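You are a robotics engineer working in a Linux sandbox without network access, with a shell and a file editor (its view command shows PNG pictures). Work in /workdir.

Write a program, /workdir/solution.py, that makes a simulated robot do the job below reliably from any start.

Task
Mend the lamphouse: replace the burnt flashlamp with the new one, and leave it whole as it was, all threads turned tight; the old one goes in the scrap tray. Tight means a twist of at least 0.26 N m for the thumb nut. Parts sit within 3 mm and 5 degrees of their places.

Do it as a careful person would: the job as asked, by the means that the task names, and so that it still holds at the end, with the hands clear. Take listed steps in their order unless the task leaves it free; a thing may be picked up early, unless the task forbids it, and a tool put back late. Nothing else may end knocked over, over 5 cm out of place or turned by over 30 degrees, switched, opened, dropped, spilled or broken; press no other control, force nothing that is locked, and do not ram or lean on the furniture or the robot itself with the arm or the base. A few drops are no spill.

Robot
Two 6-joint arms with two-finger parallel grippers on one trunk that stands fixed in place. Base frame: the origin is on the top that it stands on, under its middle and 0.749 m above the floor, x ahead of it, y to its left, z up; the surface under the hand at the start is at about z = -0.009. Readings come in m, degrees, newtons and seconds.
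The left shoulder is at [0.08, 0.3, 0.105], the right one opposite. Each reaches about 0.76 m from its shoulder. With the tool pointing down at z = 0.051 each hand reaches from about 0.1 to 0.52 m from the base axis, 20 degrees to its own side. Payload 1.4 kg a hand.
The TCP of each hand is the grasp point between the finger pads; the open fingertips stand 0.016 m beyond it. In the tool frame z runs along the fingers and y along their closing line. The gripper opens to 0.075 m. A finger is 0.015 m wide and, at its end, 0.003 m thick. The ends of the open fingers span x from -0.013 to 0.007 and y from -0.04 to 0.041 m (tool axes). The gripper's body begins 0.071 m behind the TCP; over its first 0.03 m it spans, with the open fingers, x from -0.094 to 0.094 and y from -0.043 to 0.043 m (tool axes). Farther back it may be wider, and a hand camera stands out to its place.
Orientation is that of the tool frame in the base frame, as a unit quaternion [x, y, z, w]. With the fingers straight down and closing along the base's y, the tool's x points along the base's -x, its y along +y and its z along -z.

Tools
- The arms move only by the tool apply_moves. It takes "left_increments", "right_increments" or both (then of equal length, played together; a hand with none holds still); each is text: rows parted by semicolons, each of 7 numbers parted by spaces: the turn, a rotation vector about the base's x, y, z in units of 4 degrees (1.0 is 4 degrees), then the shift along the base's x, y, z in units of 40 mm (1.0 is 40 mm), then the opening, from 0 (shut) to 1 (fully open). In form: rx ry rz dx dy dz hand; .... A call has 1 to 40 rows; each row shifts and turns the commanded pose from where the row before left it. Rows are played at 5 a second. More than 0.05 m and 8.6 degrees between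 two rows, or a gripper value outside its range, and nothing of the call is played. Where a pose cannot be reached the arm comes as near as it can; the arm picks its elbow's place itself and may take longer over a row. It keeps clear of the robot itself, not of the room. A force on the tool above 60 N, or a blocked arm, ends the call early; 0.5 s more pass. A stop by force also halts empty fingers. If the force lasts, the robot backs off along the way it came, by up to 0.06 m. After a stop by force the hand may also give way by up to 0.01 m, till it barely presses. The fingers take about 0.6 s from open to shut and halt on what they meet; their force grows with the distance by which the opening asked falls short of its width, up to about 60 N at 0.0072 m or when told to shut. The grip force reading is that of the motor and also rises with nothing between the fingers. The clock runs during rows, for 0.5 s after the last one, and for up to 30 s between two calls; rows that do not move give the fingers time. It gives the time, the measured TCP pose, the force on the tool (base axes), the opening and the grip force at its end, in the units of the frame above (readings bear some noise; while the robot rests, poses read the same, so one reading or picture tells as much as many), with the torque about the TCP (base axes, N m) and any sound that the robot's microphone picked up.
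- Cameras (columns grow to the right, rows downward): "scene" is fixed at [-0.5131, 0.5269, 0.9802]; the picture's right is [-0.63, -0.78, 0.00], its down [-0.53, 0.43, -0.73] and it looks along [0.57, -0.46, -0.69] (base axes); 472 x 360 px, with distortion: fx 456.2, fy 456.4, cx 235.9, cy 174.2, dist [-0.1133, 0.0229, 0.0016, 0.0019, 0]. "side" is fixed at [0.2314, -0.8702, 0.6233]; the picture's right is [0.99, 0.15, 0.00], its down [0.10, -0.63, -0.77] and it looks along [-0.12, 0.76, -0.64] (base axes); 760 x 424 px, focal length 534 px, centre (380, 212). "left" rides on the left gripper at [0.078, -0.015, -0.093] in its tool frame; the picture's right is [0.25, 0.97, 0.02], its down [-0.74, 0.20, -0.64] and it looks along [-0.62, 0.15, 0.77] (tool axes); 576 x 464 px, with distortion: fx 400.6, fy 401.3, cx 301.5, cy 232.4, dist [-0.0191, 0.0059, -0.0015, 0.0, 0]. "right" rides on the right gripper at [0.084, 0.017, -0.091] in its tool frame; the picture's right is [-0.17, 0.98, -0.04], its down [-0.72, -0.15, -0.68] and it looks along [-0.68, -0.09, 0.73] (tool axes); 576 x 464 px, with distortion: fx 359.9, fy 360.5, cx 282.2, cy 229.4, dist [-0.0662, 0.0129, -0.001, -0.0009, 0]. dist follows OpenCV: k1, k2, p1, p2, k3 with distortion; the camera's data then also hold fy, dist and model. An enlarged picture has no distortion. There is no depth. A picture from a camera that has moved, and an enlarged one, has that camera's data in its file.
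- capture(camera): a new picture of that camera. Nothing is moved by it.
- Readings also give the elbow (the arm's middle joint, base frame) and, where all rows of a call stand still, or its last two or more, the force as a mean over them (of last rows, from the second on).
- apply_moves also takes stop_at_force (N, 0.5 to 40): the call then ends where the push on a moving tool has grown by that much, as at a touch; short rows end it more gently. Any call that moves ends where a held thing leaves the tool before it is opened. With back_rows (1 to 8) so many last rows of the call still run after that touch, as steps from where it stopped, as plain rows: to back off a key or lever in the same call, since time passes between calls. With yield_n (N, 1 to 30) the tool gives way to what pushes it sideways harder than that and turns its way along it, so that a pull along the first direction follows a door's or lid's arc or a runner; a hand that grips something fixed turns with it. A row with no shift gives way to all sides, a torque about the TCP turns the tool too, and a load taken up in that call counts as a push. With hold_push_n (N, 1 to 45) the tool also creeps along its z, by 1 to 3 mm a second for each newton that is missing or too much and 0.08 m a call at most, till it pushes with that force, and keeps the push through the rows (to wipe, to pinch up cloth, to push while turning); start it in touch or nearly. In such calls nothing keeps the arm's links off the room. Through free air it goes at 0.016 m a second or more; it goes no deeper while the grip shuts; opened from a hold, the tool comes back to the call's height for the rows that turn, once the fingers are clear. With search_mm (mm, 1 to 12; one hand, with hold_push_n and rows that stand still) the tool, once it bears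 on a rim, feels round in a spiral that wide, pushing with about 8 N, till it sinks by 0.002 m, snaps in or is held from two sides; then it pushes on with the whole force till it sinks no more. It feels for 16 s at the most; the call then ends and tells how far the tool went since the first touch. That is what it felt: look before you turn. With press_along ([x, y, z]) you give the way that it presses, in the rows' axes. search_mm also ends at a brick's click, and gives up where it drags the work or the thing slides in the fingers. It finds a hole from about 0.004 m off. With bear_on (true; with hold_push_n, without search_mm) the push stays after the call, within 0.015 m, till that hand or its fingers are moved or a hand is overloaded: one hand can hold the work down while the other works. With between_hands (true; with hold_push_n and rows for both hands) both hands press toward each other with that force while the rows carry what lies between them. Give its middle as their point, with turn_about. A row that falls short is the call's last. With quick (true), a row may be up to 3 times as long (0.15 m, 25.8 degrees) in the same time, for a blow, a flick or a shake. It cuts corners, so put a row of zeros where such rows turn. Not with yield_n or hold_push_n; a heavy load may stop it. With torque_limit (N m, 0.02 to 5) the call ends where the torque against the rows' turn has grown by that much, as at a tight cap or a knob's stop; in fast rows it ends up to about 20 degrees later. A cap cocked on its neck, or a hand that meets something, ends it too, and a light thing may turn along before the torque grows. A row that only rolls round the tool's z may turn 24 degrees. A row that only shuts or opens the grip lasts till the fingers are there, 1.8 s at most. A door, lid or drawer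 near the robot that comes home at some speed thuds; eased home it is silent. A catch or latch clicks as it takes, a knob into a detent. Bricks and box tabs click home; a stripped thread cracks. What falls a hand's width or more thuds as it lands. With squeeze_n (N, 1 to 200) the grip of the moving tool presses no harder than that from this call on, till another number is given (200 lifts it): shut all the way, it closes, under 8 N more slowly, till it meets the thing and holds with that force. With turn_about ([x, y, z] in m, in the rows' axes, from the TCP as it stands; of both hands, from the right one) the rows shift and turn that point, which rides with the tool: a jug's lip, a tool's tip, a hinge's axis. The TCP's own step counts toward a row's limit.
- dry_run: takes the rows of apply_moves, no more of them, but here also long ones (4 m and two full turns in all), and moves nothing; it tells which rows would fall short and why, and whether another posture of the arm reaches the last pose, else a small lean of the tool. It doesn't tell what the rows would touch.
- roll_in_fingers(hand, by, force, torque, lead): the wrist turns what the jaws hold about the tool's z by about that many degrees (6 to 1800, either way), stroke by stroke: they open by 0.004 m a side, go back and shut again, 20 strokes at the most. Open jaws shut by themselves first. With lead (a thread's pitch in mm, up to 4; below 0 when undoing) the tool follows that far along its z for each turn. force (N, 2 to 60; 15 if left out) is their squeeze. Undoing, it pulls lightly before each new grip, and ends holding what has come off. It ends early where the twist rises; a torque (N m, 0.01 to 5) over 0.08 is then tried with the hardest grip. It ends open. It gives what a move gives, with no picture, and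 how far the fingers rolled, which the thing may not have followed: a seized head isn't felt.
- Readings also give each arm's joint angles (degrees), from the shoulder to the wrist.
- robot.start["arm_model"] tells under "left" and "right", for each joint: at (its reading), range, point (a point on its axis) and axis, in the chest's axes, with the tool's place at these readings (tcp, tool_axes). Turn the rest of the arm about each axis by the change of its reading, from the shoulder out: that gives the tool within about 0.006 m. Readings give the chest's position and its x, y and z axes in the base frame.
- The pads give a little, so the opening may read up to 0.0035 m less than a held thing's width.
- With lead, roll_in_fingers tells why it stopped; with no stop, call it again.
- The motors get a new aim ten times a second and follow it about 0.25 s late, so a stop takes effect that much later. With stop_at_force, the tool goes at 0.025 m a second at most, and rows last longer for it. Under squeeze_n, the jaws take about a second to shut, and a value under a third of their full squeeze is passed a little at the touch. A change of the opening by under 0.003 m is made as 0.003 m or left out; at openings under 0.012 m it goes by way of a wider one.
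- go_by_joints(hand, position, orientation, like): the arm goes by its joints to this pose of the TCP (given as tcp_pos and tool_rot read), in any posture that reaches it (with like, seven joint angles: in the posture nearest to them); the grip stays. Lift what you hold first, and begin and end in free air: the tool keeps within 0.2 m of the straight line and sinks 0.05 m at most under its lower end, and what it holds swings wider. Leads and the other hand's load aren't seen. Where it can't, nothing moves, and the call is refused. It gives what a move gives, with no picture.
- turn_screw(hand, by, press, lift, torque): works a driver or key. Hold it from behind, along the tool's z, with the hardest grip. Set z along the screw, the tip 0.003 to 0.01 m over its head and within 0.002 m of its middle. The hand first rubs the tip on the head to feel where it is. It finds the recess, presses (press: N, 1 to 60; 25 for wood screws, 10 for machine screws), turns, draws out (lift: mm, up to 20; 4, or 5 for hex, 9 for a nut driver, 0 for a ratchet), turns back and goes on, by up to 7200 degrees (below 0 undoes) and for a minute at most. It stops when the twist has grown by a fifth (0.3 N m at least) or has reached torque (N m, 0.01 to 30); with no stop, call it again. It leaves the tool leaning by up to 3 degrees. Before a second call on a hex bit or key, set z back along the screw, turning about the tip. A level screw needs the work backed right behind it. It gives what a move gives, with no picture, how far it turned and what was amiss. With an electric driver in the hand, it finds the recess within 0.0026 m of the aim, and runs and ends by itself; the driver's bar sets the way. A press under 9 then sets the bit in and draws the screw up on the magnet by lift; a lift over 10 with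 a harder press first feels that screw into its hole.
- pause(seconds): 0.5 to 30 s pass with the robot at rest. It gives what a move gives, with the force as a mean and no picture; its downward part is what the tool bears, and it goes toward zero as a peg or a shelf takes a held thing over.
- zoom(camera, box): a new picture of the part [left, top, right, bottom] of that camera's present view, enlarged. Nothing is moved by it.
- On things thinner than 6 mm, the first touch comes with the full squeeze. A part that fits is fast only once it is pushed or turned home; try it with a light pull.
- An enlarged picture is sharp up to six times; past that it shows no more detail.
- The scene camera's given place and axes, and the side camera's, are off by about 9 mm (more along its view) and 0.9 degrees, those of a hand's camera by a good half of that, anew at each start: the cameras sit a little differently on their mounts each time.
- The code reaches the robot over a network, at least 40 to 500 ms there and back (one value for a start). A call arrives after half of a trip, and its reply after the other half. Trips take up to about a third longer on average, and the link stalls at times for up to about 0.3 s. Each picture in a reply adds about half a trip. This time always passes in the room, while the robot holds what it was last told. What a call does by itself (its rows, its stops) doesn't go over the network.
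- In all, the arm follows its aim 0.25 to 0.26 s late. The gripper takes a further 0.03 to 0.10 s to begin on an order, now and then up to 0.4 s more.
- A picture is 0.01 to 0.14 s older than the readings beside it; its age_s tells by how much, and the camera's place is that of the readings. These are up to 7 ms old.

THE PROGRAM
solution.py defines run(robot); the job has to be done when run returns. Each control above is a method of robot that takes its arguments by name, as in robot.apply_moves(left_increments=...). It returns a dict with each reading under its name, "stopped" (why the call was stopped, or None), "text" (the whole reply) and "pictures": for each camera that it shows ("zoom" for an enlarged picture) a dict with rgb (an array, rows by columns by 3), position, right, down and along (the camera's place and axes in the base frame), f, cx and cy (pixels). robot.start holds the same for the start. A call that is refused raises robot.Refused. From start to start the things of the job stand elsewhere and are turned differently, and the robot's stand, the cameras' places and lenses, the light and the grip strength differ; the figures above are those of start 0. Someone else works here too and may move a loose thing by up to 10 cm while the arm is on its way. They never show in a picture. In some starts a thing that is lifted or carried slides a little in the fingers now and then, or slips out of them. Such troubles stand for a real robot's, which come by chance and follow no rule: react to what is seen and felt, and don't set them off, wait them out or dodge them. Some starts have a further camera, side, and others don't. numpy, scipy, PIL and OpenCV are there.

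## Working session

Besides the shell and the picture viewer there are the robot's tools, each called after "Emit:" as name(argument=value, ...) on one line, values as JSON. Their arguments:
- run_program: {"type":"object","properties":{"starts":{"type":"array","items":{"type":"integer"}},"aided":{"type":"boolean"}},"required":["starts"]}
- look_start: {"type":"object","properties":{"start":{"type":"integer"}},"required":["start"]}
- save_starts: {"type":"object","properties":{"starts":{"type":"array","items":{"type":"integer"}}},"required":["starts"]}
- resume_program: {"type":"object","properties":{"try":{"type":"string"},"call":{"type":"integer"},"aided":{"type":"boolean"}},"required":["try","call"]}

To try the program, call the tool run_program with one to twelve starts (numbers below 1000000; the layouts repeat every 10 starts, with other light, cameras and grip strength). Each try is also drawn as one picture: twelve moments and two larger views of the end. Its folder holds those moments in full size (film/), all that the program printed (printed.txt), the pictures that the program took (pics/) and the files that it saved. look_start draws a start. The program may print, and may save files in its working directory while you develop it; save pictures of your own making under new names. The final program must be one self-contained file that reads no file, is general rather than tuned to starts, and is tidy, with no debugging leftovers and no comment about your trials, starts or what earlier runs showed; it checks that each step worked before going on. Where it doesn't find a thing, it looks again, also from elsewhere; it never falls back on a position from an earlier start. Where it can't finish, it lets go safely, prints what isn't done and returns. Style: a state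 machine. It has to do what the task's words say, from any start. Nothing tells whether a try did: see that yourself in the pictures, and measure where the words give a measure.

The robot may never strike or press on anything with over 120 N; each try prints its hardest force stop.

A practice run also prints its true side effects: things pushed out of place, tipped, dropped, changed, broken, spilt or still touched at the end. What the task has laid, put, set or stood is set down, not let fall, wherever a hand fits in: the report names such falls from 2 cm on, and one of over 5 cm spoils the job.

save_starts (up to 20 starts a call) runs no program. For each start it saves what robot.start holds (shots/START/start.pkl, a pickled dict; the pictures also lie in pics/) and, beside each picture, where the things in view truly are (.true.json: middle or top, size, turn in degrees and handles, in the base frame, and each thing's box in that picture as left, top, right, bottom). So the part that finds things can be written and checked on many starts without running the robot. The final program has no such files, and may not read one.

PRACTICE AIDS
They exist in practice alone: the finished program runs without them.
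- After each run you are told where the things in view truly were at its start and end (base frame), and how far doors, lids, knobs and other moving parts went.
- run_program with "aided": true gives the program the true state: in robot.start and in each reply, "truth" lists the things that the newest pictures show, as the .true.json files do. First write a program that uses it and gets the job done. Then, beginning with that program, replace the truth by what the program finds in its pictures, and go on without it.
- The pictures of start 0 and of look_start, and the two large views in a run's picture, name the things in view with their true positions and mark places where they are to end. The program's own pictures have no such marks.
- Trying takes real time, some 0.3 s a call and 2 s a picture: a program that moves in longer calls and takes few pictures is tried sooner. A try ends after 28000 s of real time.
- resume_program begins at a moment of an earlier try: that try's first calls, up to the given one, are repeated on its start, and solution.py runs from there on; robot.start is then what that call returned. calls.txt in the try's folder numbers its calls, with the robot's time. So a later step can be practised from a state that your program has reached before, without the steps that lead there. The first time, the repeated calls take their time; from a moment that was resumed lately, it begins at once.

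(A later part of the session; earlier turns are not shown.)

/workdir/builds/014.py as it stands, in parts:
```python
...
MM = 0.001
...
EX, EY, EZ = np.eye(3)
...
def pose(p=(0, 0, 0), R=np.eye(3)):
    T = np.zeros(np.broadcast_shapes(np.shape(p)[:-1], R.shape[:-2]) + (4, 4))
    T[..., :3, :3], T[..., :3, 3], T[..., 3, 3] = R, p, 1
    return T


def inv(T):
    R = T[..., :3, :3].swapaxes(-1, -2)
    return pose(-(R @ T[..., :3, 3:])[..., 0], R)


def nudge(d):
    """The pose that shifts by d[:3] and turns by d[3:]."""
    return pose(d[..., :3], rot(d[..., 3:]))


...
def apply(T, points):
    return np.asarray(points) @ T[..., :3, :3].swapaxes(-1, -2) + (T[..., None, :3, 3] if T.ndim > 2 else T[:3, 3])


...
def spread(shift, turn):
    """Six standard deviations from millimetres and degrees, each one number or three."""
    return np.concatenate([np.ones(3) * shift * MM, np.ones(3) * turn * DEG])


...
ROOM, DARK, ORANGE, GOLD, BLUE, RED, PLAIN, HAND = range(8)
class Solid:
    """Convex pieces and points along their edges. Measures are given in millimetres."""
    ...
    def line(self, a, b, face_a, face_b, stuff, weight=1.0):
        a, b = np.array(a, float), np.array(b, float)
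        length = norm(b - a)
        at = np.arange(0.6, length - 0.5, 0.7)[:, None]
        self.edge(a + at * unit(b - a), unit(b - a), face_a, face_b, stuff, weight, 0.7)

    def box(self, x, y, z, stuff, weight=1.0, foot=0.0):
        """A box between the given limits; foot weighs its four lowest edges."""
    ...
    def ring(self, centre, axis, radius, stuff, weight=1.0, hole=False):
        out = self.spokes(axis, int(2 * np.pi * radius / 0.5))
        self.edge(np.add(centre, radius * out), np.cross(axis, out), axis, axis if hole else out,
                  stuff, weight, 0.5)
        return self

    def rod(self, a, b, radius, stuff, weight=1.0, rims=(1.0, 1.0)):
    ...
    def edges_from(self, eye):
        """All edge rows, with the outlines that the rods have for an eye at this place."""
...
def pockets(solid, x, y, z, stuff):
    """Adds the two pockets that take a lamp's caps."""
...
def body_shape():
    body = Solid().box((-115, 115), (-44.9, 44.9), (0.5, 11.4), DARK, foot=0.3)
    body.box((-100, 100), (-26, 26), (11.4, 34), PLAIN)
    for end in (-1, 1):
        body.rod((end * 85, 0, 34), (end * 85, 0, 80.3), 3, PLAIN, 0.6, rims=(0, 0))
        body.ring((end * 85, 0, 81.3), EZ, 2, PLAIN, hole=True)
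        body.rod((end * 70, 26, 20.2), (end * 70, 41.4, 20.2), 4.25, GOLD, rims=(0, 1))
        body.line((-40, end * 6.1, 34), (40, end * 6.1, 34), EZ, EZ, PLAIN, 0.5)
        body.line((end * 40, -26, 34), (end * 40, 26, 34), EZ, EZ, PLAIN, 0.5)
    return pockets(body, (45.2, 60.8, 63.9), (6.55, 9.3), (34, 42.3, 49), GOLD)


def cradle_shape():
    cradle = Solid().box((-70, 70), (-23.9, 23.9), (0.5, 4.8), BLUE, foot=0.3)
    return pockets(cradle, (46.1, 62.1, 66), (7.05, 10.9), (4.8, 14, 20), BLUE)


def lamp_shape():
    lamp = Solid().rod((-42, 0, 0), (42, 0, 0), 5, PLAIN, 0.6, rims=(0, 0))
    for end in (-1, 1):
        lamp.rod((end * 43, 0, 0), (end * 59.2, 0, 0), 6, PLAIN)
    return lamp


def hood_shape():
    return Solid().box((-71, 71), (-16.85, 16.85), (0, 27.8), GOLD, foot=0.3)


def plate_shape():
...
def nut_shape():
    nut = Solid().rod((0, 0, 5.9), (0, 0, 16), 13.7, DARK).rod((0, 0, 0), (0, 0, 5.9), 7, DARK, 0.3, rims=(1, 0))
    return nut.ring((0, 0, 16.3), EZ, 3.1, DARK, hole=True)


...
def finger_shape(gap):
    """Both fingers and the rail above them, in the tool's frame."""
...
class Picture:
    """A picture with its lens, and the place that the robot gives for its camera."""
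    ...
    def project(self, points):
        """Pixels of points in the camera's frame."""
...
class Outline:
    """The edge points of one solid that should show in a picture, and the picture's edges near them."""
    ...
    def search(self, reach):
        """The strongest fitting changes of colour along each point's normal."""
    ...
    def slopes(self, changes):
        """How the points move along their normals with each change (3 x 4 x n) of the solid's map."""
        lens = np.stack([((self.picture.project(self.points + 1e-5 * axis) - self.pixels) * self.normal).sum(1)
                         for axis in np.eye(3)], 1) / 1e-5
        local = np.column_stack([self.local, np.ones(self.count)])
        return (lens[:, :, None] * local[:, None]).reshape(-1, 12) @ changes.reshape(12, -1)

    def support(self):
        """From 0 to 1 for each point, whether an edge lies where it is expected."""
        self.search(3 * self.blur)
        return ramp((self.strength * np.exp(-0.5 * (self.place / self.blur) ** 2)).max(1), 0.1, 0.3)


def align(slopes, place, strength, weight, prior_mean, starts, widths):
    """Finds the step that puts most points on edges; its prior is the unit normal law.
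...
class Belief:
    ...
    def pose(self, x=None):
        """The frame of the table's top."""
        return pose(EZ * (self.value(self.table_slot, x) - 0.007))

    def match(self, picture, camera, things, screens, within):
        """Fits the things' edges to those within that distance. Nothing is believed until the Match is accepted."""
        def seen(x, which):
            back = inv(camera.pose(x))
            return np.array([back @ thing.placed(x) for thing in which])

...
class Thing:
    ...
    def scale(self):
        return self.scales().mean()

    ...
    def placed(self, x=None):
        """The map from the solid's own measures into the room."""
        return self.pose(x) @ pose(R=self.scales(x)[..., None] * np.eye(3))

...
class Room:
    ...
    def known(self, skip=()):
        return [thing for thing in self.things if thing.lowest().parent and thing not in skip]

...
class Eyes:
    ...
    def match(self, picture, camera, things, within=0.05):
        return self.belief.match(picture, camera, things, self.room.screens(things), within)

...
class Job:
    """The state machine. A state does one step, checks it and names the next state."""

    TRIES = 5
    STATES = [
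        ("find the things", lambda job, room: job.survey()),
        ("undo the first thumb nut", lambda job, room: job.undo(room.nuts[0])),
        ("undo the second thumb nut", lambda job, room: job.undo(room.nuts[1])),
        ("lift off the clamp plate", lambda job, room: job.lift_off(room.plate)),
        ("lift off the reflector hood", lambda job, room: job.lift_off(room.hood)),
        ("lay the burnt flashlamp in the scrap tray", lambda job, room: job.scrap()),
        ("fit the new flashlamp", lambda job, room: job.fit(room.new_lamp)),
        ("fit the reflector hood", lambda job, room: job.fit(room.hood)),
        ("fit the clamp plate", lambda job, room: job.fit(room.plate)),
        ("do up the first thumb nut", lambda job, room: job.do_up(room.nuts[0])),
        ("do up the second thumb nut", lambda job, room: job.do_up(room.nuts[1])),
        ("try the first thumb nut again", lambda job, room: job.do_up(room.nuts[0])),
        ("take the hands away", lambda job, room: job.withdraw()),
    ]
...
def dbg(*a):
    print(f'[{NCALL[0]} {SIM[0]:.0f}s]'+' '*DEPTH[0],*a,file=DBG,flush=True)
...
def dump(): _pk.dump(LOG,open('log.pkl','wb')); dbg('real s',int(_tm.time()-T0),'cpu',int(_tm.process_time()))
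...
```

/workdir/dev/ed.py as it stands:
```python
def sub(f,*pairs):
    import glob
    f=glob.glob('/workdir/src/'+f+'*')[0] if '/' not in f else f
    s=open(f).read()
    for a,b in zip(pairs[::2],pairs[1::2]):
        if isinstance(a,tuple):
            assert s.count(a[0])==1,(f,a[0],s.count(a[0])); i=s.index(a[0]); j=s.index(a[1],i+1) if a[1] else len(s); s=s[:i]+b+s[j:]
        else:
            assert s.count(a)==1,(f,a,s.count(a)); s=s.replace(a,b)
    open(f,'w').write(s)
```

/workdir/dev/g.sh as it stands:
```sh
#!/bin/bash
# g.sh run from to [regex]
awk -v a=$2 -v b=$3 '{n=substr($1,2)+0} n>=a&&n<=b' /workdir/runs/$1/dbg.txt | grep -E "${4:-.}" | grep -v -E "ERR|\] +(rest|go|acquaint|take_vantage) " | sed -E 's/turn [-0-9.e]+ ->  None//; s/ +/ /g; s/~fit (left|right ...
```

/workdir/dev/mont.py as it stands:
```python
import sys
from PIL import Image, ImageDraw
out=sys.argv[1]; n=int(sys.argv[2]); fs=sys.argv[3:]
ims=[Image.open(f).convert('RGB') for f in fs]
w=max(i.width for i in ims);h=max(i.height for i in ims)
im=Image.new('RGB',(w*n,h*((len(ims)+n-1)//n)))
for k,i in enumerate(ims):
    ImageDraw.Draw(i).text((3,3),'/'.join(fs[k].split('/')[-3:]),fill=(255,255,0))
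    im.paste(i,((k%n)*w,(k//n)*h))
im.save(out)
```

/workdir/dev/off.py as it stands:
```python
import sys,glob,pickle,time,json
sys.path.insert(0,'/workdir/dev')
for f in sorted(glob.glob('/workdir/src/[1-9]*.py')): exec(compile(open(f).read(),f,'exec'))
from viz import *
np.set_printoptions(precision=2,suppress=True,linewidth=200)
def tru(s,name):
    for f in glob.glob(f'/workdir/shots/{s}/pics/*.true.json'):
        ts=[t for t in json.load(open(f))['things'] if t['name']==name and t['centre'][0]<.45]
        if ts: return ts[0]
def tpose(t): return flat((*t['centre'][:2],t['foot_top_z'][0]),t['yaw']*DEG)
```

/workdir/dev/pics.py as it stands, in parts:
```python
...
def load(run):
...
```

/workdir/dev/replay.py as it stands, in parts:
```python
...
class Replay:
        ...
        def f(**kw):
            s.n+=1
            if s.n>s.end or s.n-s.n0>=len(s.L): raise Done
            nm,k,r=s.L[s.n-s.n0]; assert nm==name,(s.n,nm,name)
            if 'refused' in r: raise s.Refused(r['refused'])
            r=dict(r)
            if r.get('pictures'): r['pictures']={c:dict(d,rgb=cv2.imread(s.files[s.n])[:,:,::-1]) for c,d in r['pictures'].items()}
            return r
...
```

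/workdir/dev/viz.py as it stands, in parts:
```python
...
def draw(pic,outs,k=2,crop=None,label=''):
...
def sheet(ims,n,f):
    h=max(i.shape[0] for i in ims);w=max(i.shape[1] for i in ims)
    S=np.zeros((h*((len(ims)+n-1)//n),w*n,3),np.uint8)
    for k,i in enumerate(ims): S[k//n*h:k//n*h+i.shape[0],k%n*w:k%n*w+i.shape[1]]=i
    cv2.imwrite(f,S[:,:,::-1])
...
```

```bash
cd /workdir && cat > dev/tt.py <<'E'
# python3 dev/tt.py run name from to : truth of a thing whenever it changes
import sys,pickle,re,numpy as np
run='/workdir/runs/'+sys.argv[1]; L=pickle.load(open(run+'/log.pkl','rb')); n0=int(re.match(r'\[(\d+)',open(run+'/dbg.txt').read()).group(1)); n0=0 if n0<=5 else n0; seen=[]; st={}
for n,(nm,kw,r) in enumerate(L,n0):
    st.update(r)
    if int(sys.argv[3])<=n<=int(sys.argv[4]):
        ts=[(tuple(int(round(x*1000)) for x in t['centre']),t['yaw'],t['tilt']) for t in r.get('truth',[]) if sys.argv[2] in t['name'] and 'centre' in t]
        new=[t for t in ts if t not in seen[-3:]]
        if new: print(n,*new,'gaps %.1f %.1f'%(st['left_finger_gap']*1000,st['right_finger_gap']*1000)); seen+=new
E
python3 dev/tt.py 014_start10 nut 300 452; echo; dev/g.sh 014_start6 325 369 "touch|wrig|TROU|adopt|clasp|hlamp=" | awk '{k=$1} k!=p{if(l)print l} {l=$0;p=k} END{print l}'; python3 dev/tt.py 014_start6 'new flash' 340 369 | tail -12
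```

```text
300 ((189, 225, -1), -122.0, 0) ((380, -423, -1), 55.0, 0) gaps 25.4 24.8
433 ((214, 128, -1), -122.0, 0) gaps 55.4 59.5

[325] ~ 0.81 z=2.1 d=1.5mm/3.4 | hlamp=0.81/34
[328] ~ 0.80 z=0.8 d=0.3mm/0.2 | hlamp=0.80/20
[330] ~ 0.83 z=1.4 d=0.2mm/0.5 | hlamp=0.83/20
[332] ~ 0.76 z=1.9 d=2.8mm/6.1 | hlamp=0.76/24
[333] ~ 0.84 z=0.5 d=0.2mm/0.3 | hlamp=0.84/33
[341] touch_down L -> 0.007205 push 6.8 off [ 0.6 -0.3 -7.2 0. -0. -0. ]
[342] wriggle L 2 -> z 59.7
[344] touch_down L -> 0.006737 push 7.6 off [ 1.1 0.2 -6.7 -0.1 -0.1 -0.1]
[345] ~ 0.96 z=1.6 d=1.8mm/1.7 | hlamp=0.96/26
[348] ~ 0.89 z=0.2 d=0.1mm/0.0 | hlamp=0.89/20
[349] ~ 0.93 z=0.5 d=0.3mm/0.5 | hlamp=0.93/28
[358] touch_down L -> 0.004527 push 4.5 off [ 1.2 -0.1 -4.4 0.2 0.2 0.4]
[359] wriggle L 2 -> z 57.4
[361] touch_down L -> 0.00236 push 6.1 off [ 0.5 -0.1 -2.3 -0.1 -0.2 -0.1]
[362] wriggle L 2 -> z 55.8
[364] touch_down L -> 0.001835 push 7.6 off [-0.2 0.7 -1.9 -0.3 -0.1 -0.2]
[365] ~ 0.85 z=0.7 d=0.9mm/0.2 | hlamp=0.85/24
[369] ~ 0.80 z=3.3 d=2.5mm/0.1 | house=0.80/89 hlamp=0.80/38
352 ((231, 127, 53), -104.0, 18) gaps 9.7 25.8
353 ((231, 126, 54), -103.0, 18) gaps 9.7 25.8
354 ((231, 126, 53), -103.0, 18) gaps 9.7 25.8
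355 ((232, 126, 53), -103.0, 18) gaps 9.7 25.8
356 ((231, 127, 52), -103.0, 18) gaps 9.7 25.8
357 ((230, 127, 50), -103.0, 18) gaps 9.7 25.8
358 ((231, 127, 48), -104.0, 17) gaps 9.7 25.8
359 ((231, 126, 48), -104.0, 17) gaps 9.7 25.8
361 ((231, 126, 47), -104.0, 18) gaps 9.7 25.8
362 ((231, 126, 47), -105.0, 18) gaps 9.7 25.8
364 ((231, 126, 46), -105.0, 18) gaps 9.7 25.8
367 ((231, 126, 46), -105.0, 13) gaps 25.9 25.8
```

```bash
cd /workdir && cat > dev/o.sh <<'E'
#!/bin/bash
# o.sh ncols run:call ... -> view/m.png
rm -f /workdir/view/m.png; n=$1; shift; fs=""
for a in "$@"; do case $a in *:*) r=${a%%:*}; c=${a##*:};; *) c=$a;; esac; fs="$fs $(ls /workdir/runs/$r/o$(printf %04d $c)*.jpg)"; done
python3 /workdir/dev/mont.py /workdir/view/m.png $n $fs
E
chmod +x dev/o.sh; dev/g.sh 014_start9 295 420 "touch" | head -8;  ls runs/014_start9/o03[0-2]*; dev/o.sh 3 014_start6:332 333 369 014_start9:$(ls runs/014_start9/o03*.jpg | sed -n 3p | sed -E 's/.*o0*([0-9]+).\.jpg/\1/') $(ls runs/014_start9/o03*.jpg | sed -n '4p;5p' | sed -E 's/.*o0*([0-9]+).\.jpg/\1/')
```

```text
[315] touch_down L -> 0.005143 push 5.7 off [ 1.3 -0.4 -5.1 0.1 0.5 0.3]
[317] touch_down L -> 0.004787 push 5.1 off [ 0.2 -0.1 -4.8 0. 0. -0. ]
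[331] touch_down L -> 0.005963 push 5.7 off [ 0.4 -0.7 -5.9 0.1 0. 0.2]
[333] touch_down L -> 0.00598 push 5.3 off [ 0.2 -0.2 -6. 0.1 0.1 -0.1]
[346] touch_down L -> 0.009262 push 6.5 off [ 2.8 -2.3 -8.8 0.3 0.4 -0.2]
[348] touch_down L -> 0.008894 push 4.7 off [ 1.7 -0.4 -8.7 0.1 0.1 0. ]
[363] touch_down L -> 0.005116 push 5.7 off [ 1.5 -0.9 -4.9 0.4 0.3 0.1]
[366] touch_down L -> 0.003083 push 6.5 off [ 0.5 0. -3.1 0.2 0.1 0.1]
runs/014_start9/o0301l.jpg
runs/014_start9/o0303l.jpg
runs/014_start9/o0305l.jpg
runs/014_start9/o0306l.jpg
runs/014_start9/o0318l.jpg
runs/014_start9/o0321l.jpg
runs/014_start9/o0322l.jpg
```

View /workdir/view/m.png

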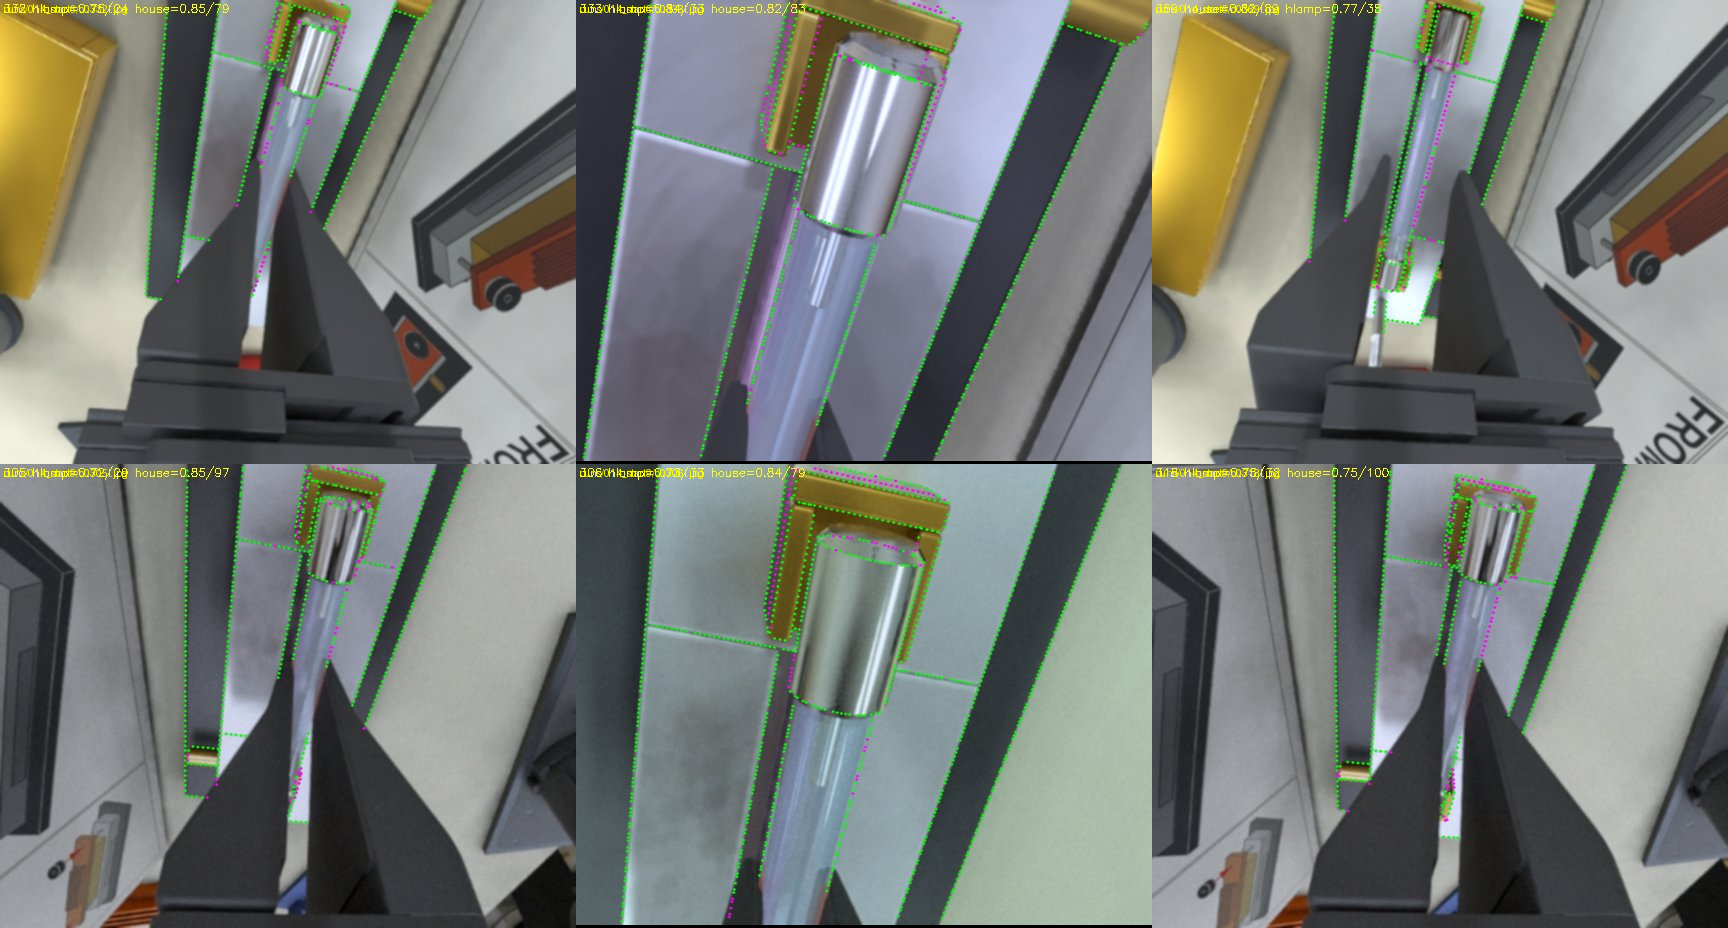

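```bash
cd /workdir && cat dev/dims.py | head -70; python3 - <<'E'
import pickle,glob
for r in sorted(glob.glob('/workdir/runs/014*')):
    L=pickle.load(open(r+'/log.pkl','rb')); S={}
    for _,_,x in L:
        for t in x.get('truth',[]): S.setdefault(t['name'],t.get('size'))
    print(r[-8:],*[ [int(round(v*1000)) for v in S[n]] for n in('lamphouse body','new flashlamp','reflector hood','clamp plate','thumb nut','lamp cradle')])
E
```

```text
from off import *
from scipy.spatial import cKDTree
def dim_slopes(o,T,base,pert):
    eye=inv(T)[:3,3]; r0=base.edges_from(eye); r1=pert.edges_from(eye)
    i0=np.unique(r0[:,15]); i1=np.unique(r1[:,15])
    if len(i0)!=len(i1): return np.zeros(o.count)
    k0=np.searchsorted(i0,o.edge); k1=np.searchsorted(i1,r1[:,15])
    _,j=cKDTree(np.column_stack([r1[:,:3],k1])).query(np.column_stack([o.local,k0]))
    d=r1[j,:3]-o.local; d-=r1[j,3:6]*(d*r1[j,3:6]).sum(1)[:,None]
    return ((o.picture.project(apply(T,o.local+d))-o.pixels)*o.normal).sum(1)
def bundle(views,make,par,psig,reaches=(8,5,4,3,3),h=0.3):
    """views: dict(pic,T,key,sig,[grp],[occl]); make(par,key)->Solid; views with the same grp share a pose step"""
    names=list(par); p0=np.array([par[n] for n in names],float); p=p0.copy()
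    ps=np.array([psig.get(n,psig['*']) for n in names])
    grps=[]
    for i,v in enumerate(views):
        v.setdefault('grp',i); v.setdefault('T0',v['T'].copy())
        if v['grp'] not in grps: grps.append(v['grp'])
    D=len(p)+6*len(grps)
    for reach in reaches:
        cache={}
        for v in views:
            if v['key'] not in cache:
                cache[v['key']]=[make(dict(zip(names,p+d)),v['key']) for d in np.vstack([np.zeros(len(p)),np.eye(len(p))*h])]
        Js=[];outs=[];z=np.zeros(D); z[:len(p)]=(p-p0)/ps
        for v in views:
            ss=cache[v['key']]; T=v['T']
            o=Outline(v['pic'],ss[0],T,[(ss[0],T)]+v.get('occl',[]),reach); v['o']=o
            if not o.count: continue
            J=np.zeros((o.count,D)); g=len(p)+6*grps.index(v['grp'])
            for k in range(len(p)): J[:,k]=dim_slopes(o,T,ss[0],ss[k+1])/h*ps[k]
            for k in range(6): J[:,g+k]=o.shifts(T@nudge(np.eye(6)[k]*1e-3*v['sig']))/1e-3
            z[g:g+6]=offset(v['T0'],T)/v['sig']
            Js.append(J);outs.append(o)
        cat=lambda n: np.concatenate([getattr(o,n) for o in outs]); J=np.vstack(Js)
        step,tg,tr=align(J,cat('place'),cat('strength'),cat('weight')*.3,-z,np.zeros((1,D)),np.geomspace(max(reach/2,1),0.9,8))
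        p=p+step[:len(p)]*ps
        for v in views:
            g=len(p)+6*grps.index(v['grp']); v['T']=v['T']@nudge(step[g:g+6]*v['sig'])
    C=np.linalg.inv((J.T*tr)@J+np.eye(D))
    print('rms',np.sqrt((tr*(tg-J@step)**2).sum()/tr.sum()))
    print(', '.join(f'{n}={x:.2f}~{s:.2f}' for n,x,s in zip(names,p,np.sqrt(np.diag(C))[:len(p)]*ps)))
    return dict(zip(names,p))
def rough_fingers(gap):
    f=Solid(); g=gap*500
    for s in(-1,1):
        f.hull([(x,s*(g+y),z) for x,y,z in[(13,-5,22),(13,9,22),(-14,-5,22),(-14,9,22),(20,-5,-60),(20,42,-60),(-100,-5,-60),(-100,42,-60)]],HAND)
    f.hull([(x,y,z) for x in(-100,15) for y in(-80,80) for z in(-62,-80)],HAND)
    return f
def logviews(run):
    L=pickle.load(open(f'/workdir/runs/{run}/log.pkl','rb')); last={}
    for n,k,r in L:
        last.update(r)
        if n in('capture','zoom'):
            yield n,k['camera'],Picture(list(r['pictures'].values())[0]),dict(last)
def load(f):
    class U(pickle.Unpickler):
        def persistent_load(s,k): return None if k=='robot' else globals()[k]
    return U(open(f,'rb')).load()
def armviews(run,a,first):
    L=pickle.load(open(f'/workdir/runs/{run}/log.pkl','rb'))
    for i,(n,k,r) in enumerate(L):
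        if 'left_tcp_pos' in r: a.take(r)
        if n in('capture','zoom') and k['camera']==a.side and 'pictures' in r:
            pic=Picture(list(r['pictures'].values())[0]); a.note(pic.given@inv(a.camera.mount))
            yield first+i,n,pic,a.camera.pose(),a.pose(),a.gap,r
4_start1 [213, 83, 75] [111, 11, 11] [132, 32, 26] [185, 41, 17] [25, 25, 15] [130, 44, 19]
_start10 [236, 92, 83] [123, 12, 12] [146, 35, 29] [205, 45, 18] [28, 28, 16] [144, 49, 21]
_start15 [217, 85, 77] [113, 11, 11] [134, 32, 26] [189, 42, 17] [26, 26, 15] [132, 45, 19]
4_start2 [242, 95, 85] [126, 12, 13] [149, 36, 29] [210, 46, 19] [28, 28, 17] [147, 50, 21]
4_start3 [247, 97, 87] [129, 13, 13] [153, 37, 30] [215, 47, 19] [29, 29, 17] [151, 52, 22]
_start34 [219, 86, 77] [114, 11, 11] [135, 32, 27] [190, 42, 17] [26, 26, 15] [133, 46, 19]
_start37 [236, 92, 83] [123, 12, 12] [146, 35, 29] [205, 45, 18] [28, 28, 16] [144, 49, 21]
4_start4 [219, 86, 77] [114, 11, 11] [135, 32, 27] [190, 42, 17] [26, 26, 15] [133, 46, 19]
4_start6 [247, 97, 87] [129, 13, 13] [152, 36, 30] [215, 47, 19] [29, 29, 17] [150, 51, 21]
4_start7 [236, 92, 83] [123, 12, 12] [146, 35, 29] [205, 45, 18] [28, 28, 16] [144, 49, 21]
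4_start8 [228, 89, 80] [119, 12, 12] [141, 34, 28] [198, 44, 18] [27, 27, 16] [139, 48, 20]
4_start9 [246, 96, 86] [128, 12, 13] [152, 36, 30] [214, 47, 19] [29, 29, 17] [150, 51, 21]
```

```bash
cd /workdir && cat > dev/collect.py <<'E'
# python3 dev/collect.py runglob : replays every state, stores per picture the placed things after the look
from replay import *
import os
for run in sorted(glob.glob('/workdir/runs/'+sys.argv[1])):
    name=os.path.basename(run); _,L,files,n0=load(name); out=[]
    G={'__name__':'solution'}; exec(compile(open('/workdir/builds/%s.py'%name[:3]).read(),'build','exec'),G); G['print']=lambda *a,**k:None
    look=G['Eyes'].look
    def lk(s,arm,thing=None,around=None):
        r=look(s,arm,thing,around); n=G['NCALL'][0]; back=G['inv'](arm.camera.pose())
        out.append(dict(run=name,n=n,file=files[n],data=list(L[n-n0][2]['pictures'].values())[0],gain=arm.camera.lens.gain,state=job.state,seen=r,gap=arm.gap,held=arm.held and arm.held.name,hand=back@arm.placed(),cam=arm.camera.pose(),zoom=around is not None,
            T={t.name:back@t.placed() for t in s.room.known()},parent={t.name:getattr(t.parent,'name','table') for t in s.room.known()},thing=thing and thing.name,truth=L[n-n0][2].get('truth')))
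        return r
    G['Eyes'].look=lk
    sts=sorted(int(re.search(r'state(\d+)',f).group(1)) for f in glob.glob(run+'/state*.pkl'))
    for a,b in zip(sts,sts[1:]):
        rb=G['Rec'](Replay(L,files,n0,a,min(b,a+60))); G['NCALL'][0]=a; job=G['load_state'](rb,open(f'{run}/state{a}.pkl','rb').read())
        if job.state in (3,4,5,6,7,8):
            try: job.run()
            except (Done,AssertionError): pass
    os.makedirs('/workdir/data',exist_ok=True); pickle.dump(out,open(f'/workdir/data/{name}.pkl','wb')); print(name,len(out),flush=True)
E
(OMP_NUM_THREADS=1 python3 dev/collect.py '014_start[1-3]*' > /tmp/c1.txt 2>&1 & OMP_NUM_THREADS=1 python3 dev/collect.py '014_start[4-9]*' > /tmp/c2.txt 2>&1; wait); cat /tmp/c1.txt /tmp/c2.txt | tr '\n' ' '
```

```text
014_start1 53 014_start10 50 014_start15 52 014_start2 49 014_start3 52 014_start34 52 014_start37 52 014_start4 52 014_start6 68 014_start7 52 014_start8 52 014_start9 53 
```

```bash
cd /workdir && cat > dev/dims.py <<'E'
from off import *
from scipy.spatial import cKDTree
def dim_slopes(o,T,base,pert):
    eye=np.linalg.inv(T)[:3,3]; r0=base.edges_from(eye); r1=pert.edges_from(eye)
    i0=np.unique(r0[:,15]); i1=np.unique(r1[:,15])
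    if len(i0)!=len(i1): return np.zeros(o.count)
    k0=np.searchsorted(i0,o.edge); k1=np.searchsorted(i1,r1[:,15])
    _,j=cKDTree(np.column_stack([r1[:,:3],k1])).query(np.column_stack([o.local,k0]))
    d=r1[j,:3]-o.local; d-=r1[j,3:6]*(d*r1[j,3:6]).sum(1)[:,None]
    return ((o.picture.project(apply(T,o.local+d))-o.pixels)*o.normal).sum(1)
def bundle(views,make,par,psig,reaches=(8,5,4,3,3),h=0.3):
    """views: dict(pic,T,key,sig,[grp],[occl]); make(par,key)->Solid; views with the same grp share a pose step"""
    names=list(par); p0=np.array([par[n] for n in names],float); p=p0.copy()
    ps=np.array([psig.get(n,psig['*']) for n in names]); grps=[]
    for i,v in enumerate(views):
        v.setdefault('grp',i); v.setdefault('T0',v['T'].copy()); v.setdefault('d',np.zeros(6))
        if v['grp'] not in grps: grps.append(v['grp'])
    D=len(p)+6*len(grps)
    for reach in reaches:
        cache={}
        for v in views:
            if v['key'] not in cache: cache[v['key']]=[make(dict(zip(names,p+d)),v['key']) for d in np.vstack([np.zeros(len(p)),np.eye(len(p))*h])]
        Js=[];outs=[];z=np.zeros(D); z[:len(p)]=(p-p0)/ps
        for v in views:
            ss=cache[v['key']]; T=v['T']
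            o=Outline(v['pic'],ss[0],T,[(ss[0],T)]+v.get('occl',[])); v['o']=o
            if not o.count: continue
            o.search(reach*o.blur); J=np.zeros((o.count,D)); g=len(p)+6*grps.index(v['grp'])
            for k in range(len(p)): J[:,k]=dim_slopes(o,T,ss[0],ss[k+1])/h*ps[k]
            J[:,g:g+6]=o.slopes(np.moveaxis((T@nudge(np.diag(1e-3*v['sig']))-T)/1e-3,0,-1)[:3]); z[g:g+6]=v['d']/v['sig']
            o.place=o.place/o.blur; Js.append(J/o.blur);outs.append(o)
        cat=lambda n: np.concatenate([getattr(o,n) for o in outs]); J=np.vstack(Js)
        step,tr=align(J,cat('place'),cat('strength'),cat('weight')*.5,-z,np.zeros((1,D)),np.geomspace(max(reach/3,1),0.9,8))
        p=p+step[:len(p)]*ps
        for v in views:
            g=len(p)+6*grps.index(v['grp']); v['d']=v['d']+step[g:g+6]*v['sig']; v['T']=v['T0']@nudge(v['d'])
    C=np.linalg.inv((J.T*tr)@J+np.eye(D))
    print('support %.3f'%np.mean([np.average(o.support(),weights=o.weight) for o in outs]),', '.join(f'{n}={x:.2f}~{s:.2f}' for n,x,s in zip(names,p,np.sqrt(np.diag(C))[:len(p)]*ps)))
    return dict(zip(names,p))
SH={'lamphouse':body_shape(),'lamp cradle':cradle_shape(),'new flashlamp':lamp_shape(),'burnt flashlamp':lamp_shape(),'reflector hood':hood_shape(),'clamp plate':plate_shape(),'first thumb nut':nut_shape(),'second thumb nut':nut_shape()}
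def data(pat='*'): return [v for f in sorted(glob.glob(f'/workdir/data/{pat}.pkl')) for v in pickle.load(open(f,'rb'))]
def picof(v): return Picture(dict(v['data'],rgb=cv2.imread(v['file'])[:,:,::-1]),v['gain'])
def view(v,name,sig):
    return dict(pic=picof(v),T=v['T'][name],key=name,sig=sig,occl=[(finger_shape(v['gap']),v['hand'])]+[(SH[n],T) for n,T in v['T'].items() if n in SH and n!=name],v=v)
E
cat > dev/t16.py <<'E'
from dims import *
D=data()
def make(p,key):
    g=type('P',(),p)
    body = Solid().box((-g.BX, g.BX), (-g.BY, g.BY), (0.5, g.BZ), DARK, foot=0.3)
    body.box((-100, 100), (-g.KY, g.KY), (g.BZ, 34), PLAIN)
    for end in (-1, 1):
        body.rod((end * g.SX, 0, 34), (end * g.SX, 0, g.ST-1), g.SR, PLAIN, 0.6, rims=(0, 0))
        body.ring((end * g.SX, 0, g.ST), EZ, 2, PLAIN, hole=True)
        body.rod((end * 70, 26, 20.2), (end * 70, 41.4, 20.2), 4.25, GOLD, rims=(0, 1))
        body.line((-40, end * g.GY, 34), (40, end * g.GY, 34), EZ, EZ, PLAIN, 0.5)
        body.line((end * g.GX, -26, 34), (end * g.GX, 26, 34), EZ, EZ, PLAIN, 0.5)
    return pockets(body, (g.x0,g.x1,g.x2), (g.y0,g.y1), (34,g.z1,g.z2), GOLD)
par=dict(BX=115,BY=44.9,BZ=11.4,KY=26,SX=85,ST=81.3,SR=3,GY=6.1,GX=40,x0=45.2,x1=60.8,x2=63.9,y0=6.55,y1=9.3,z1=42.3,z2=49)
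ims=[]
for runs in (['1','15','34','4'],['8','10','7','37'],['2','3','6','9']):
    V=[view(v,'lamphouse',spread(3,1.5)) for v in D if v['run'][9:] in runs and (v['thing']=='lamphouse' and v['state'] in(5,6) or v['thing']=='burnt flashlamp' and v['parent']['burnt flashlamp']=='lamphouse')][:45]
    print(runs,len(V)); bundle(V,make,par,{'*':.7,'BX':.1,'BY':.1,'SX':.1},reaches=(7,6,5,4,3,3))
    z=[v for v in V if v['v']['zoom']]; ims+=[draw(v['pic'],[v['o']],1,label=v['v']['run']) for v in (z[0],z[-1])]
sheet(ims,3,'/workdir/view/m.png')
E
rm -f view/m.png; python3 dev/t16.py
```

```text
['1', '15', '34', '4'] 45
support 0.880 BX=114.86~0.07, BY=44.69~0.04, BZ=11.74~0.11, KY=25.96~0.02, SX=85.03~0.07, ST=81.41~0.16, SR=2.94~0.04, GY=6.08~0.05, GX=39.65~0.05, x0=45.24~0.06, x1=60.94~0.05, x2=63.83~0.04, y0=6.59~0.04, y1=9.26~0.02, z1=42.73~0.20, z2=49.07~0.10
['8', '10', '7', '37'] 38
support 0.882 BX=115.02~0.08, BY=44.78~0.04, BZ=11.44~0.11, KY=25.95~0.02, SX=85.03~0.06, ST=81.34~0.18, SR=2.96~0.05, GY=6.03~0.05, GX=39.68~0.06, x0=45.30~0.06, x1=60.99~0.05, x2=63.92~0.04, y0=6.71~0.04, y1=9.28~0.02, z1=42.70~0.17, z2=49.05~0.09
['2', '3', '6', '9'] 45
support 0.905 BX=114.99~0.08, BY=44.78~0.04, BZ=11.46~0.12, KY=25.97~0.02, SX=85.01~0.08, ST=81.40~0.20, SR=2.93~0.06, GY=6.04~0.04, GX=39.70~0.05, x0=45.21~0.05, x1=60.96~0.05, x2=63.90~0.04, y0=6.73~0.03, y1=9.33~0.02, z1=42.88~0.19, z2=49.02~0.10
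```

View /workdir/view/m.png

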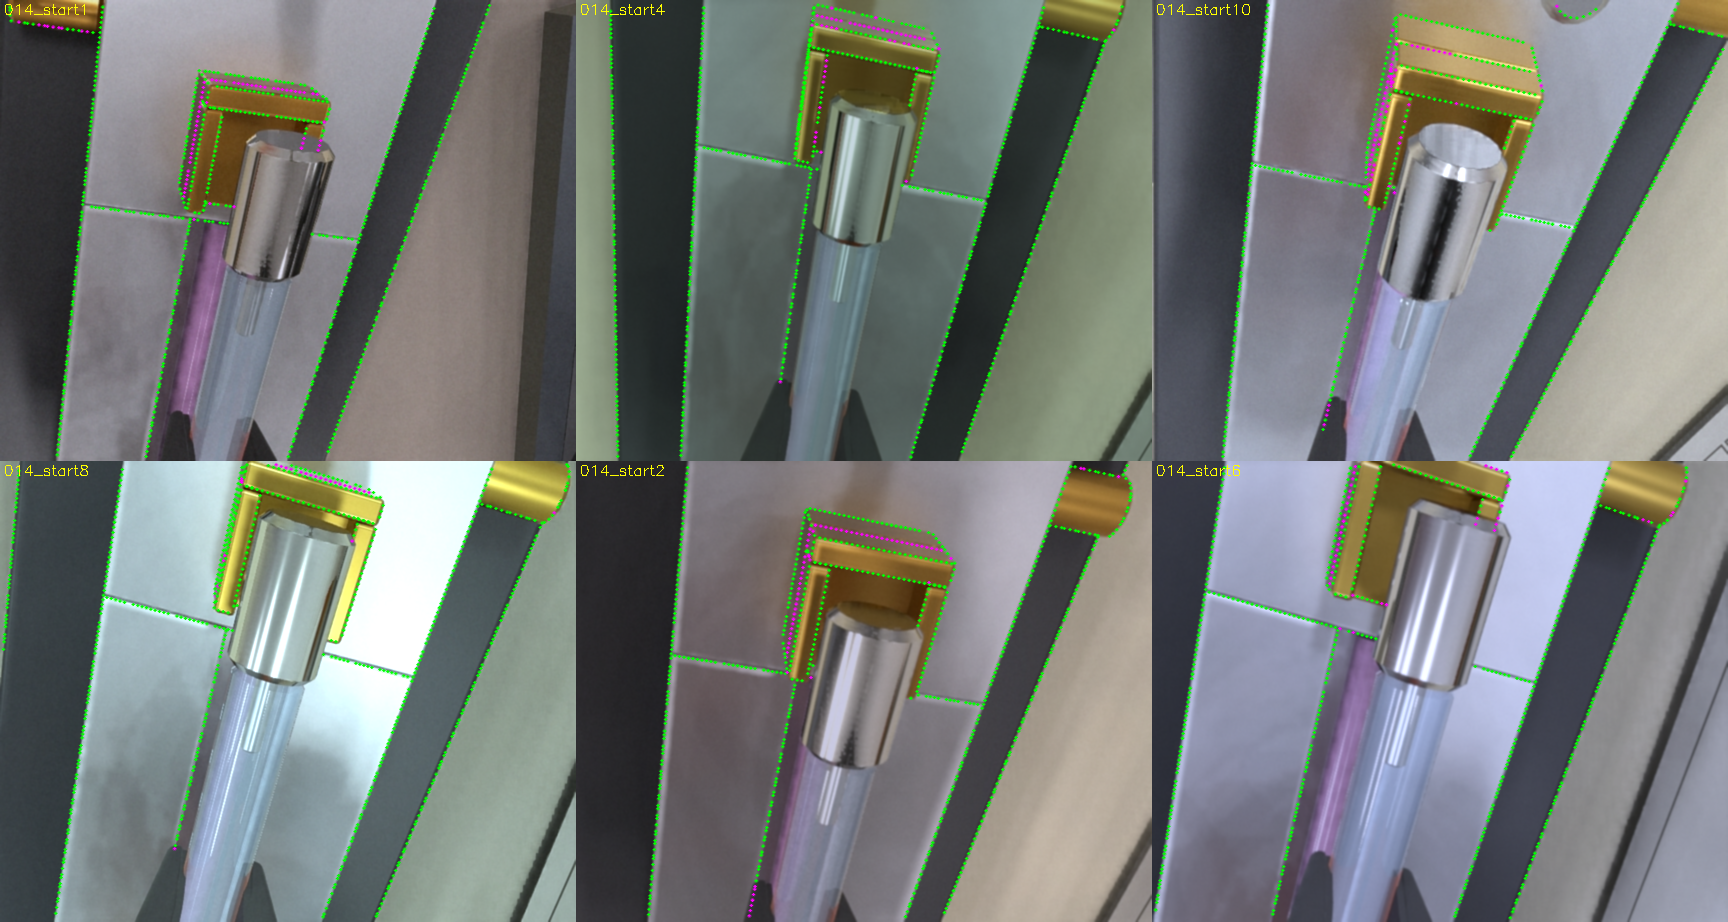

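```bash
cd /workdir && cat > /tmp/e.py <<'E'
exec(open('/workdir/dev/ed.py').read())
sub('25','(-44.9, 44.9), (0.5, 11.4)','(-44.8, 44.8), (0.5, 11.5)','(11.4, 34)','(11.5, 34)','(end * 40, -26, 34), (end * 40, 26, 34)','(end * 39.7, -26, 34), (end * 39.7, 26, 34)','(45.2, 60.8, 63.9), (6.55, 9.3), (34, 42.3, 49)','(45.25, 60.95, 63.9), (6.65, 9.3), (34, 42.5, 49)')
E
python3 /tmp/e.py; cat > dev/t17.py <<'E'
from dims import *
D=data()
for r in ['6','9','1','3']:
    for v in [v for v in D if v['run'][9:]==r and v['thing']=='lamphouse' and v['state']==6][:5]:
        w=view(v,'lamphouse',spread(3,1.5)); b=SH['lamphouse']; o=Outline(w['pic'],b,w['T'],[(b,w['T'])]+w['occl']); s0=np.average(o.support(),weights=o.weight)
        print(r,v['n'],'Z' if v['zoom'] else ' ','%.2f'%s0,end=' ')
        import io,contextlib
        with contextlib.redirect_stdout(io.StringIO()) as f: bundle([w],lambda p,k:b,{},{'*':1},reaches=(7,6,5,4,3,3))
        print(f.getvalue()[8:13],(w['d']/spread(1,1)).round(1),'eye shift',((np.linalg.inv(w['T'])-np.linalg.inv(w['T0']))[:3,3]/MM).round(1), {k:v['data'][k] for k in('f','age_s')})
E
python3 dev/t17.py; cat > dev/st.py <<'E'
from replay import *
np.set_printoptions(precision=2,suppress=True,linewidth=200)
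def state(run,n=None):
    run=glob.glob('/workdir/runs/'+run)[0]; G={'__name__':'solution'}; exec(compile(open('/workdir/builds/%s.py'%os.path.basename(run)[:3]).read(),'build','exec'),G)
    sts=sorted(int(re.search(r'state(\d+)',f).group(1)) for f in glob.glob(run+'/state*.pkl')); st=max(s for s in sts if n is None or s<=n)
    return G,G['load_state'](None,open(f'{run}/state{st}.pkl','rb').read())
if __name__=='__main__':
  for r in sys.argv[2:]:
    G,job=state(r,int(sys.argv[1])); B=job.room.belief; a=job.room.arms[0]; U=G['spread'](1,1); D=np.pi/180; np.set_printoptions(precision=1)
    print(r,'scale %.3f'%job.room.body.scale(),'zero',B.x[a.zero_slot]/D,'gain%',B.x[a.gain_slot]*100,'base',B.x[a.base_slot]/U,'tool',B.x[a.tool_slot]/U,'cam',B.x[a.camera.slot]/U)
E
python3 dev/st.py 330 014_start{6,9,1,3,15,8}
```

```text
6 328   0.91 0.899 [-0.3 -0.1  0.4 -0.1  0.2  0. ] eye shift [-0.4 -0.3 -0.7] {'f': 360.5, 'age_s': 0.041}
6 330   0.90 0.910 [-0.2 -0.   0.1 -0.1  0.1  0. ] eye shift [-0.1 -0.1 -0.3] {'f': 360.5, 'age_s': 0.037}
6 332   0.87 0.881 [-0.1 -0.   0.1 -0.   0.1 -0. ] eye shift [-0.2 -0.1 -0.2] {'f': 360.5, 'age_s': 0.03}
6 333 Z 0.85 0.863 [ 0.  0.  0. -0.  0.  0.] eye shift [-0.1  0.  -0. ] {'f': 843.8, 'age_s': 0.042}
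6 345   0.94 0.947 [-0.1 -0.1 -0.  -0.1  0.2  0. ] eye shift [-0.6 -0.2 -0.3] {'f': 360.5, 'age_s': 0.025}
9 301   0.83 0.828 [ 0.2  0.   0.3 -0.  -0.   0. ] eye shift [-0.1 -0.1 -0.3] {'f': 372.6, 'age_s': 0.014}
9 303   0.88 0.874 [ 0.   0.   0.1  0.  -0.1  0. ] eye shift [ 0.3  0.1 -0.2] {'f': 372.6, 'age_s': 0.014}
9 305   0.90 0.890 [ 0.   0.   0.1  0.  -0.1  0. ] eye shift [ 0.2  0.  -0.3] {'f': 372.6, 'age_s': 0.038}
9 306 Z 0.91 0.929 [ 0.4 -0.1 -0.3 -0.  -0.6  0.2] eye shift [ 1.3 -0.1 -0.4] {'f': 755.8, 'age_s': 0.034}
9 318   0.88 0.873 [-0.  0.  0. -0.  0. -0.] eye shift [-0. -0. -0.] {'f': 372.6, 'age_s': 0.045}
1 376   0.79 0.790 [ 0.2  0.1  0.3  0.1 -0.1  0. ] eye shift [ 0.3  0.3 -0.5] {'f': 356.8, 'age_s': 0.029}
1 378   0.88 0.863 [ 0.1  0.1  0.1  0.1 -0.2  0. ] eye shift [ 0.4  0.1 -0.4] {'f': 356.8, 'age_s': 0.043}
1 380   0.89 0.893 [ 0.1  0.1  0.1  0.1 -0.1  0. ] eye shift [ 0.3  0.2 -0.4] {'f': 356.8, 'age_s': 0.019}
1 381 Z 0.85 0.879 [ 0.4  0.   0.   0.1 -0.6  0.2] eye shift [ 1.3  0.1 -0.9] {'f': 732.9, 'age_s': 0.024}
1 392   0.89 0.897 [-0.  -0.   0.   0.  -0.1  0. ] eye shift [ 0.3 -0.  -0.1] {'f': 356.8, 'age_s': 0.022}
3 349   0.91 0.922 [-0.3 -0.   0.3 -0.   0.2  0. ] eye shift [-0.5 -0.1 -0.6] {'f': 354.3, 'age_s': 0.087}
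3 351   0.90 0.906 [-0.   0.   0.1  0.   0.  -0. ] eye shift [-0.1  0.  -0.1] {'f': 354.3, 'age_s': 0.103}
3 353   0.93 0.936 [ 0.  -0.   0.1  0.  -0.   0. ] eye shift [ 0.1  0.  -0. ] {'f': 354.3, 'age_s': 0.078}
3 354 Z 0.93 0.935 [ 0. -0.  0. -0.  0.  0.] eye shift [-0.  -0.1 -0.1] {'f': 756.7, 'age_s': 0.092}
3 364   0.94 0.935 [ 0. -0.  0. -0. -0.  0.] eye shift [ 0.1 -0.   0. ] {'f': 354.3, 'age_s': 0.097}
014_start6 scale 1.069 zero [-0.4  0.2  1.1 -1.4 -0.1  1.1] gain% [-0.   0.7 -0.   0.8 -0.3  0.1] base [ 0.3  0.1 -0.8  0.3 -0.8  0. ] tool [-0.3 -0.7 -0.4 -0.2  0.1  0. ] cam [-0.1  6.7 -0.  -0.1 -0.2  0.4]
014_start9 scale 1.060 zero [-1.1 -0.  -0.   3.7 -0.9  1.4] gain% [-0.2  0.8 -0.1  0.3  0.1  0.1] base [-0.   0.2 -1.6  0.3 -0.   0. ] tool [-1.4 -0.9 -0.4 -0.1 -0.   0. ] cam [ 2.   4.3  9.4 -0.  -0.3 -0. ]
014_start1 scale 0.925 zero [-0.5  0.2  0.   1.2 -4.4  1.6] gain% [ 0.4 -0.1 -0.2 -0.9 -0.4 -0.1] base [ 0.1 -0.  -0.   0.1 -0.6  0. ] tool [-0.6 -1.   0.2 -0.1  0.1  0. ] cam [-4.5 -2.8  4.9  0.5 -0.3 -0.1]
014_start3 scale 1.068 zero [-0.8  0.1 -0.1 -1.1 -1.5 -0.5] gain% [ 0.   0.8 -0.1 -0.3  0.1  0.1] base [ 0.3 -0.3 -0.7  0.2 -0.3  0. ] tool [-1.2 -0.4 -0.4 -0.1  0.1  0. ] cam [ 6.2  1.4 -0.9  0.2 -0.5 -0.1]
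014_start15 scale 0.941 zero [-1.  -0.2  0.9  1.9 -0.4  2. ] gain% [ 0.1  0.3 -0.3 -0.   0.   0.1] base [ 0.3  0.6 -0.5  0.2 -0.1  0. ] tool [-0.1 -0.7 -0.2 -0.  -0.   0. ] cam [ 3.5 -0.7  7.7 -0.1 -0.4  0.7]
014_start8 scale 0.992 zero [ 0.   0.1 -0.6  3.   3.3 -3.8] gain% [ 0.8  0.9  0.4  0.  -0.2  0.3] base [ 0.  -1.8 -2.7  0.4 -0.3  0. ] tool [-0.3 -0.1 -0.7 -0.2 -0.   0. ] cam [ 0.7 -3.8  3.6  0.3 -0.4 -0. ]
```

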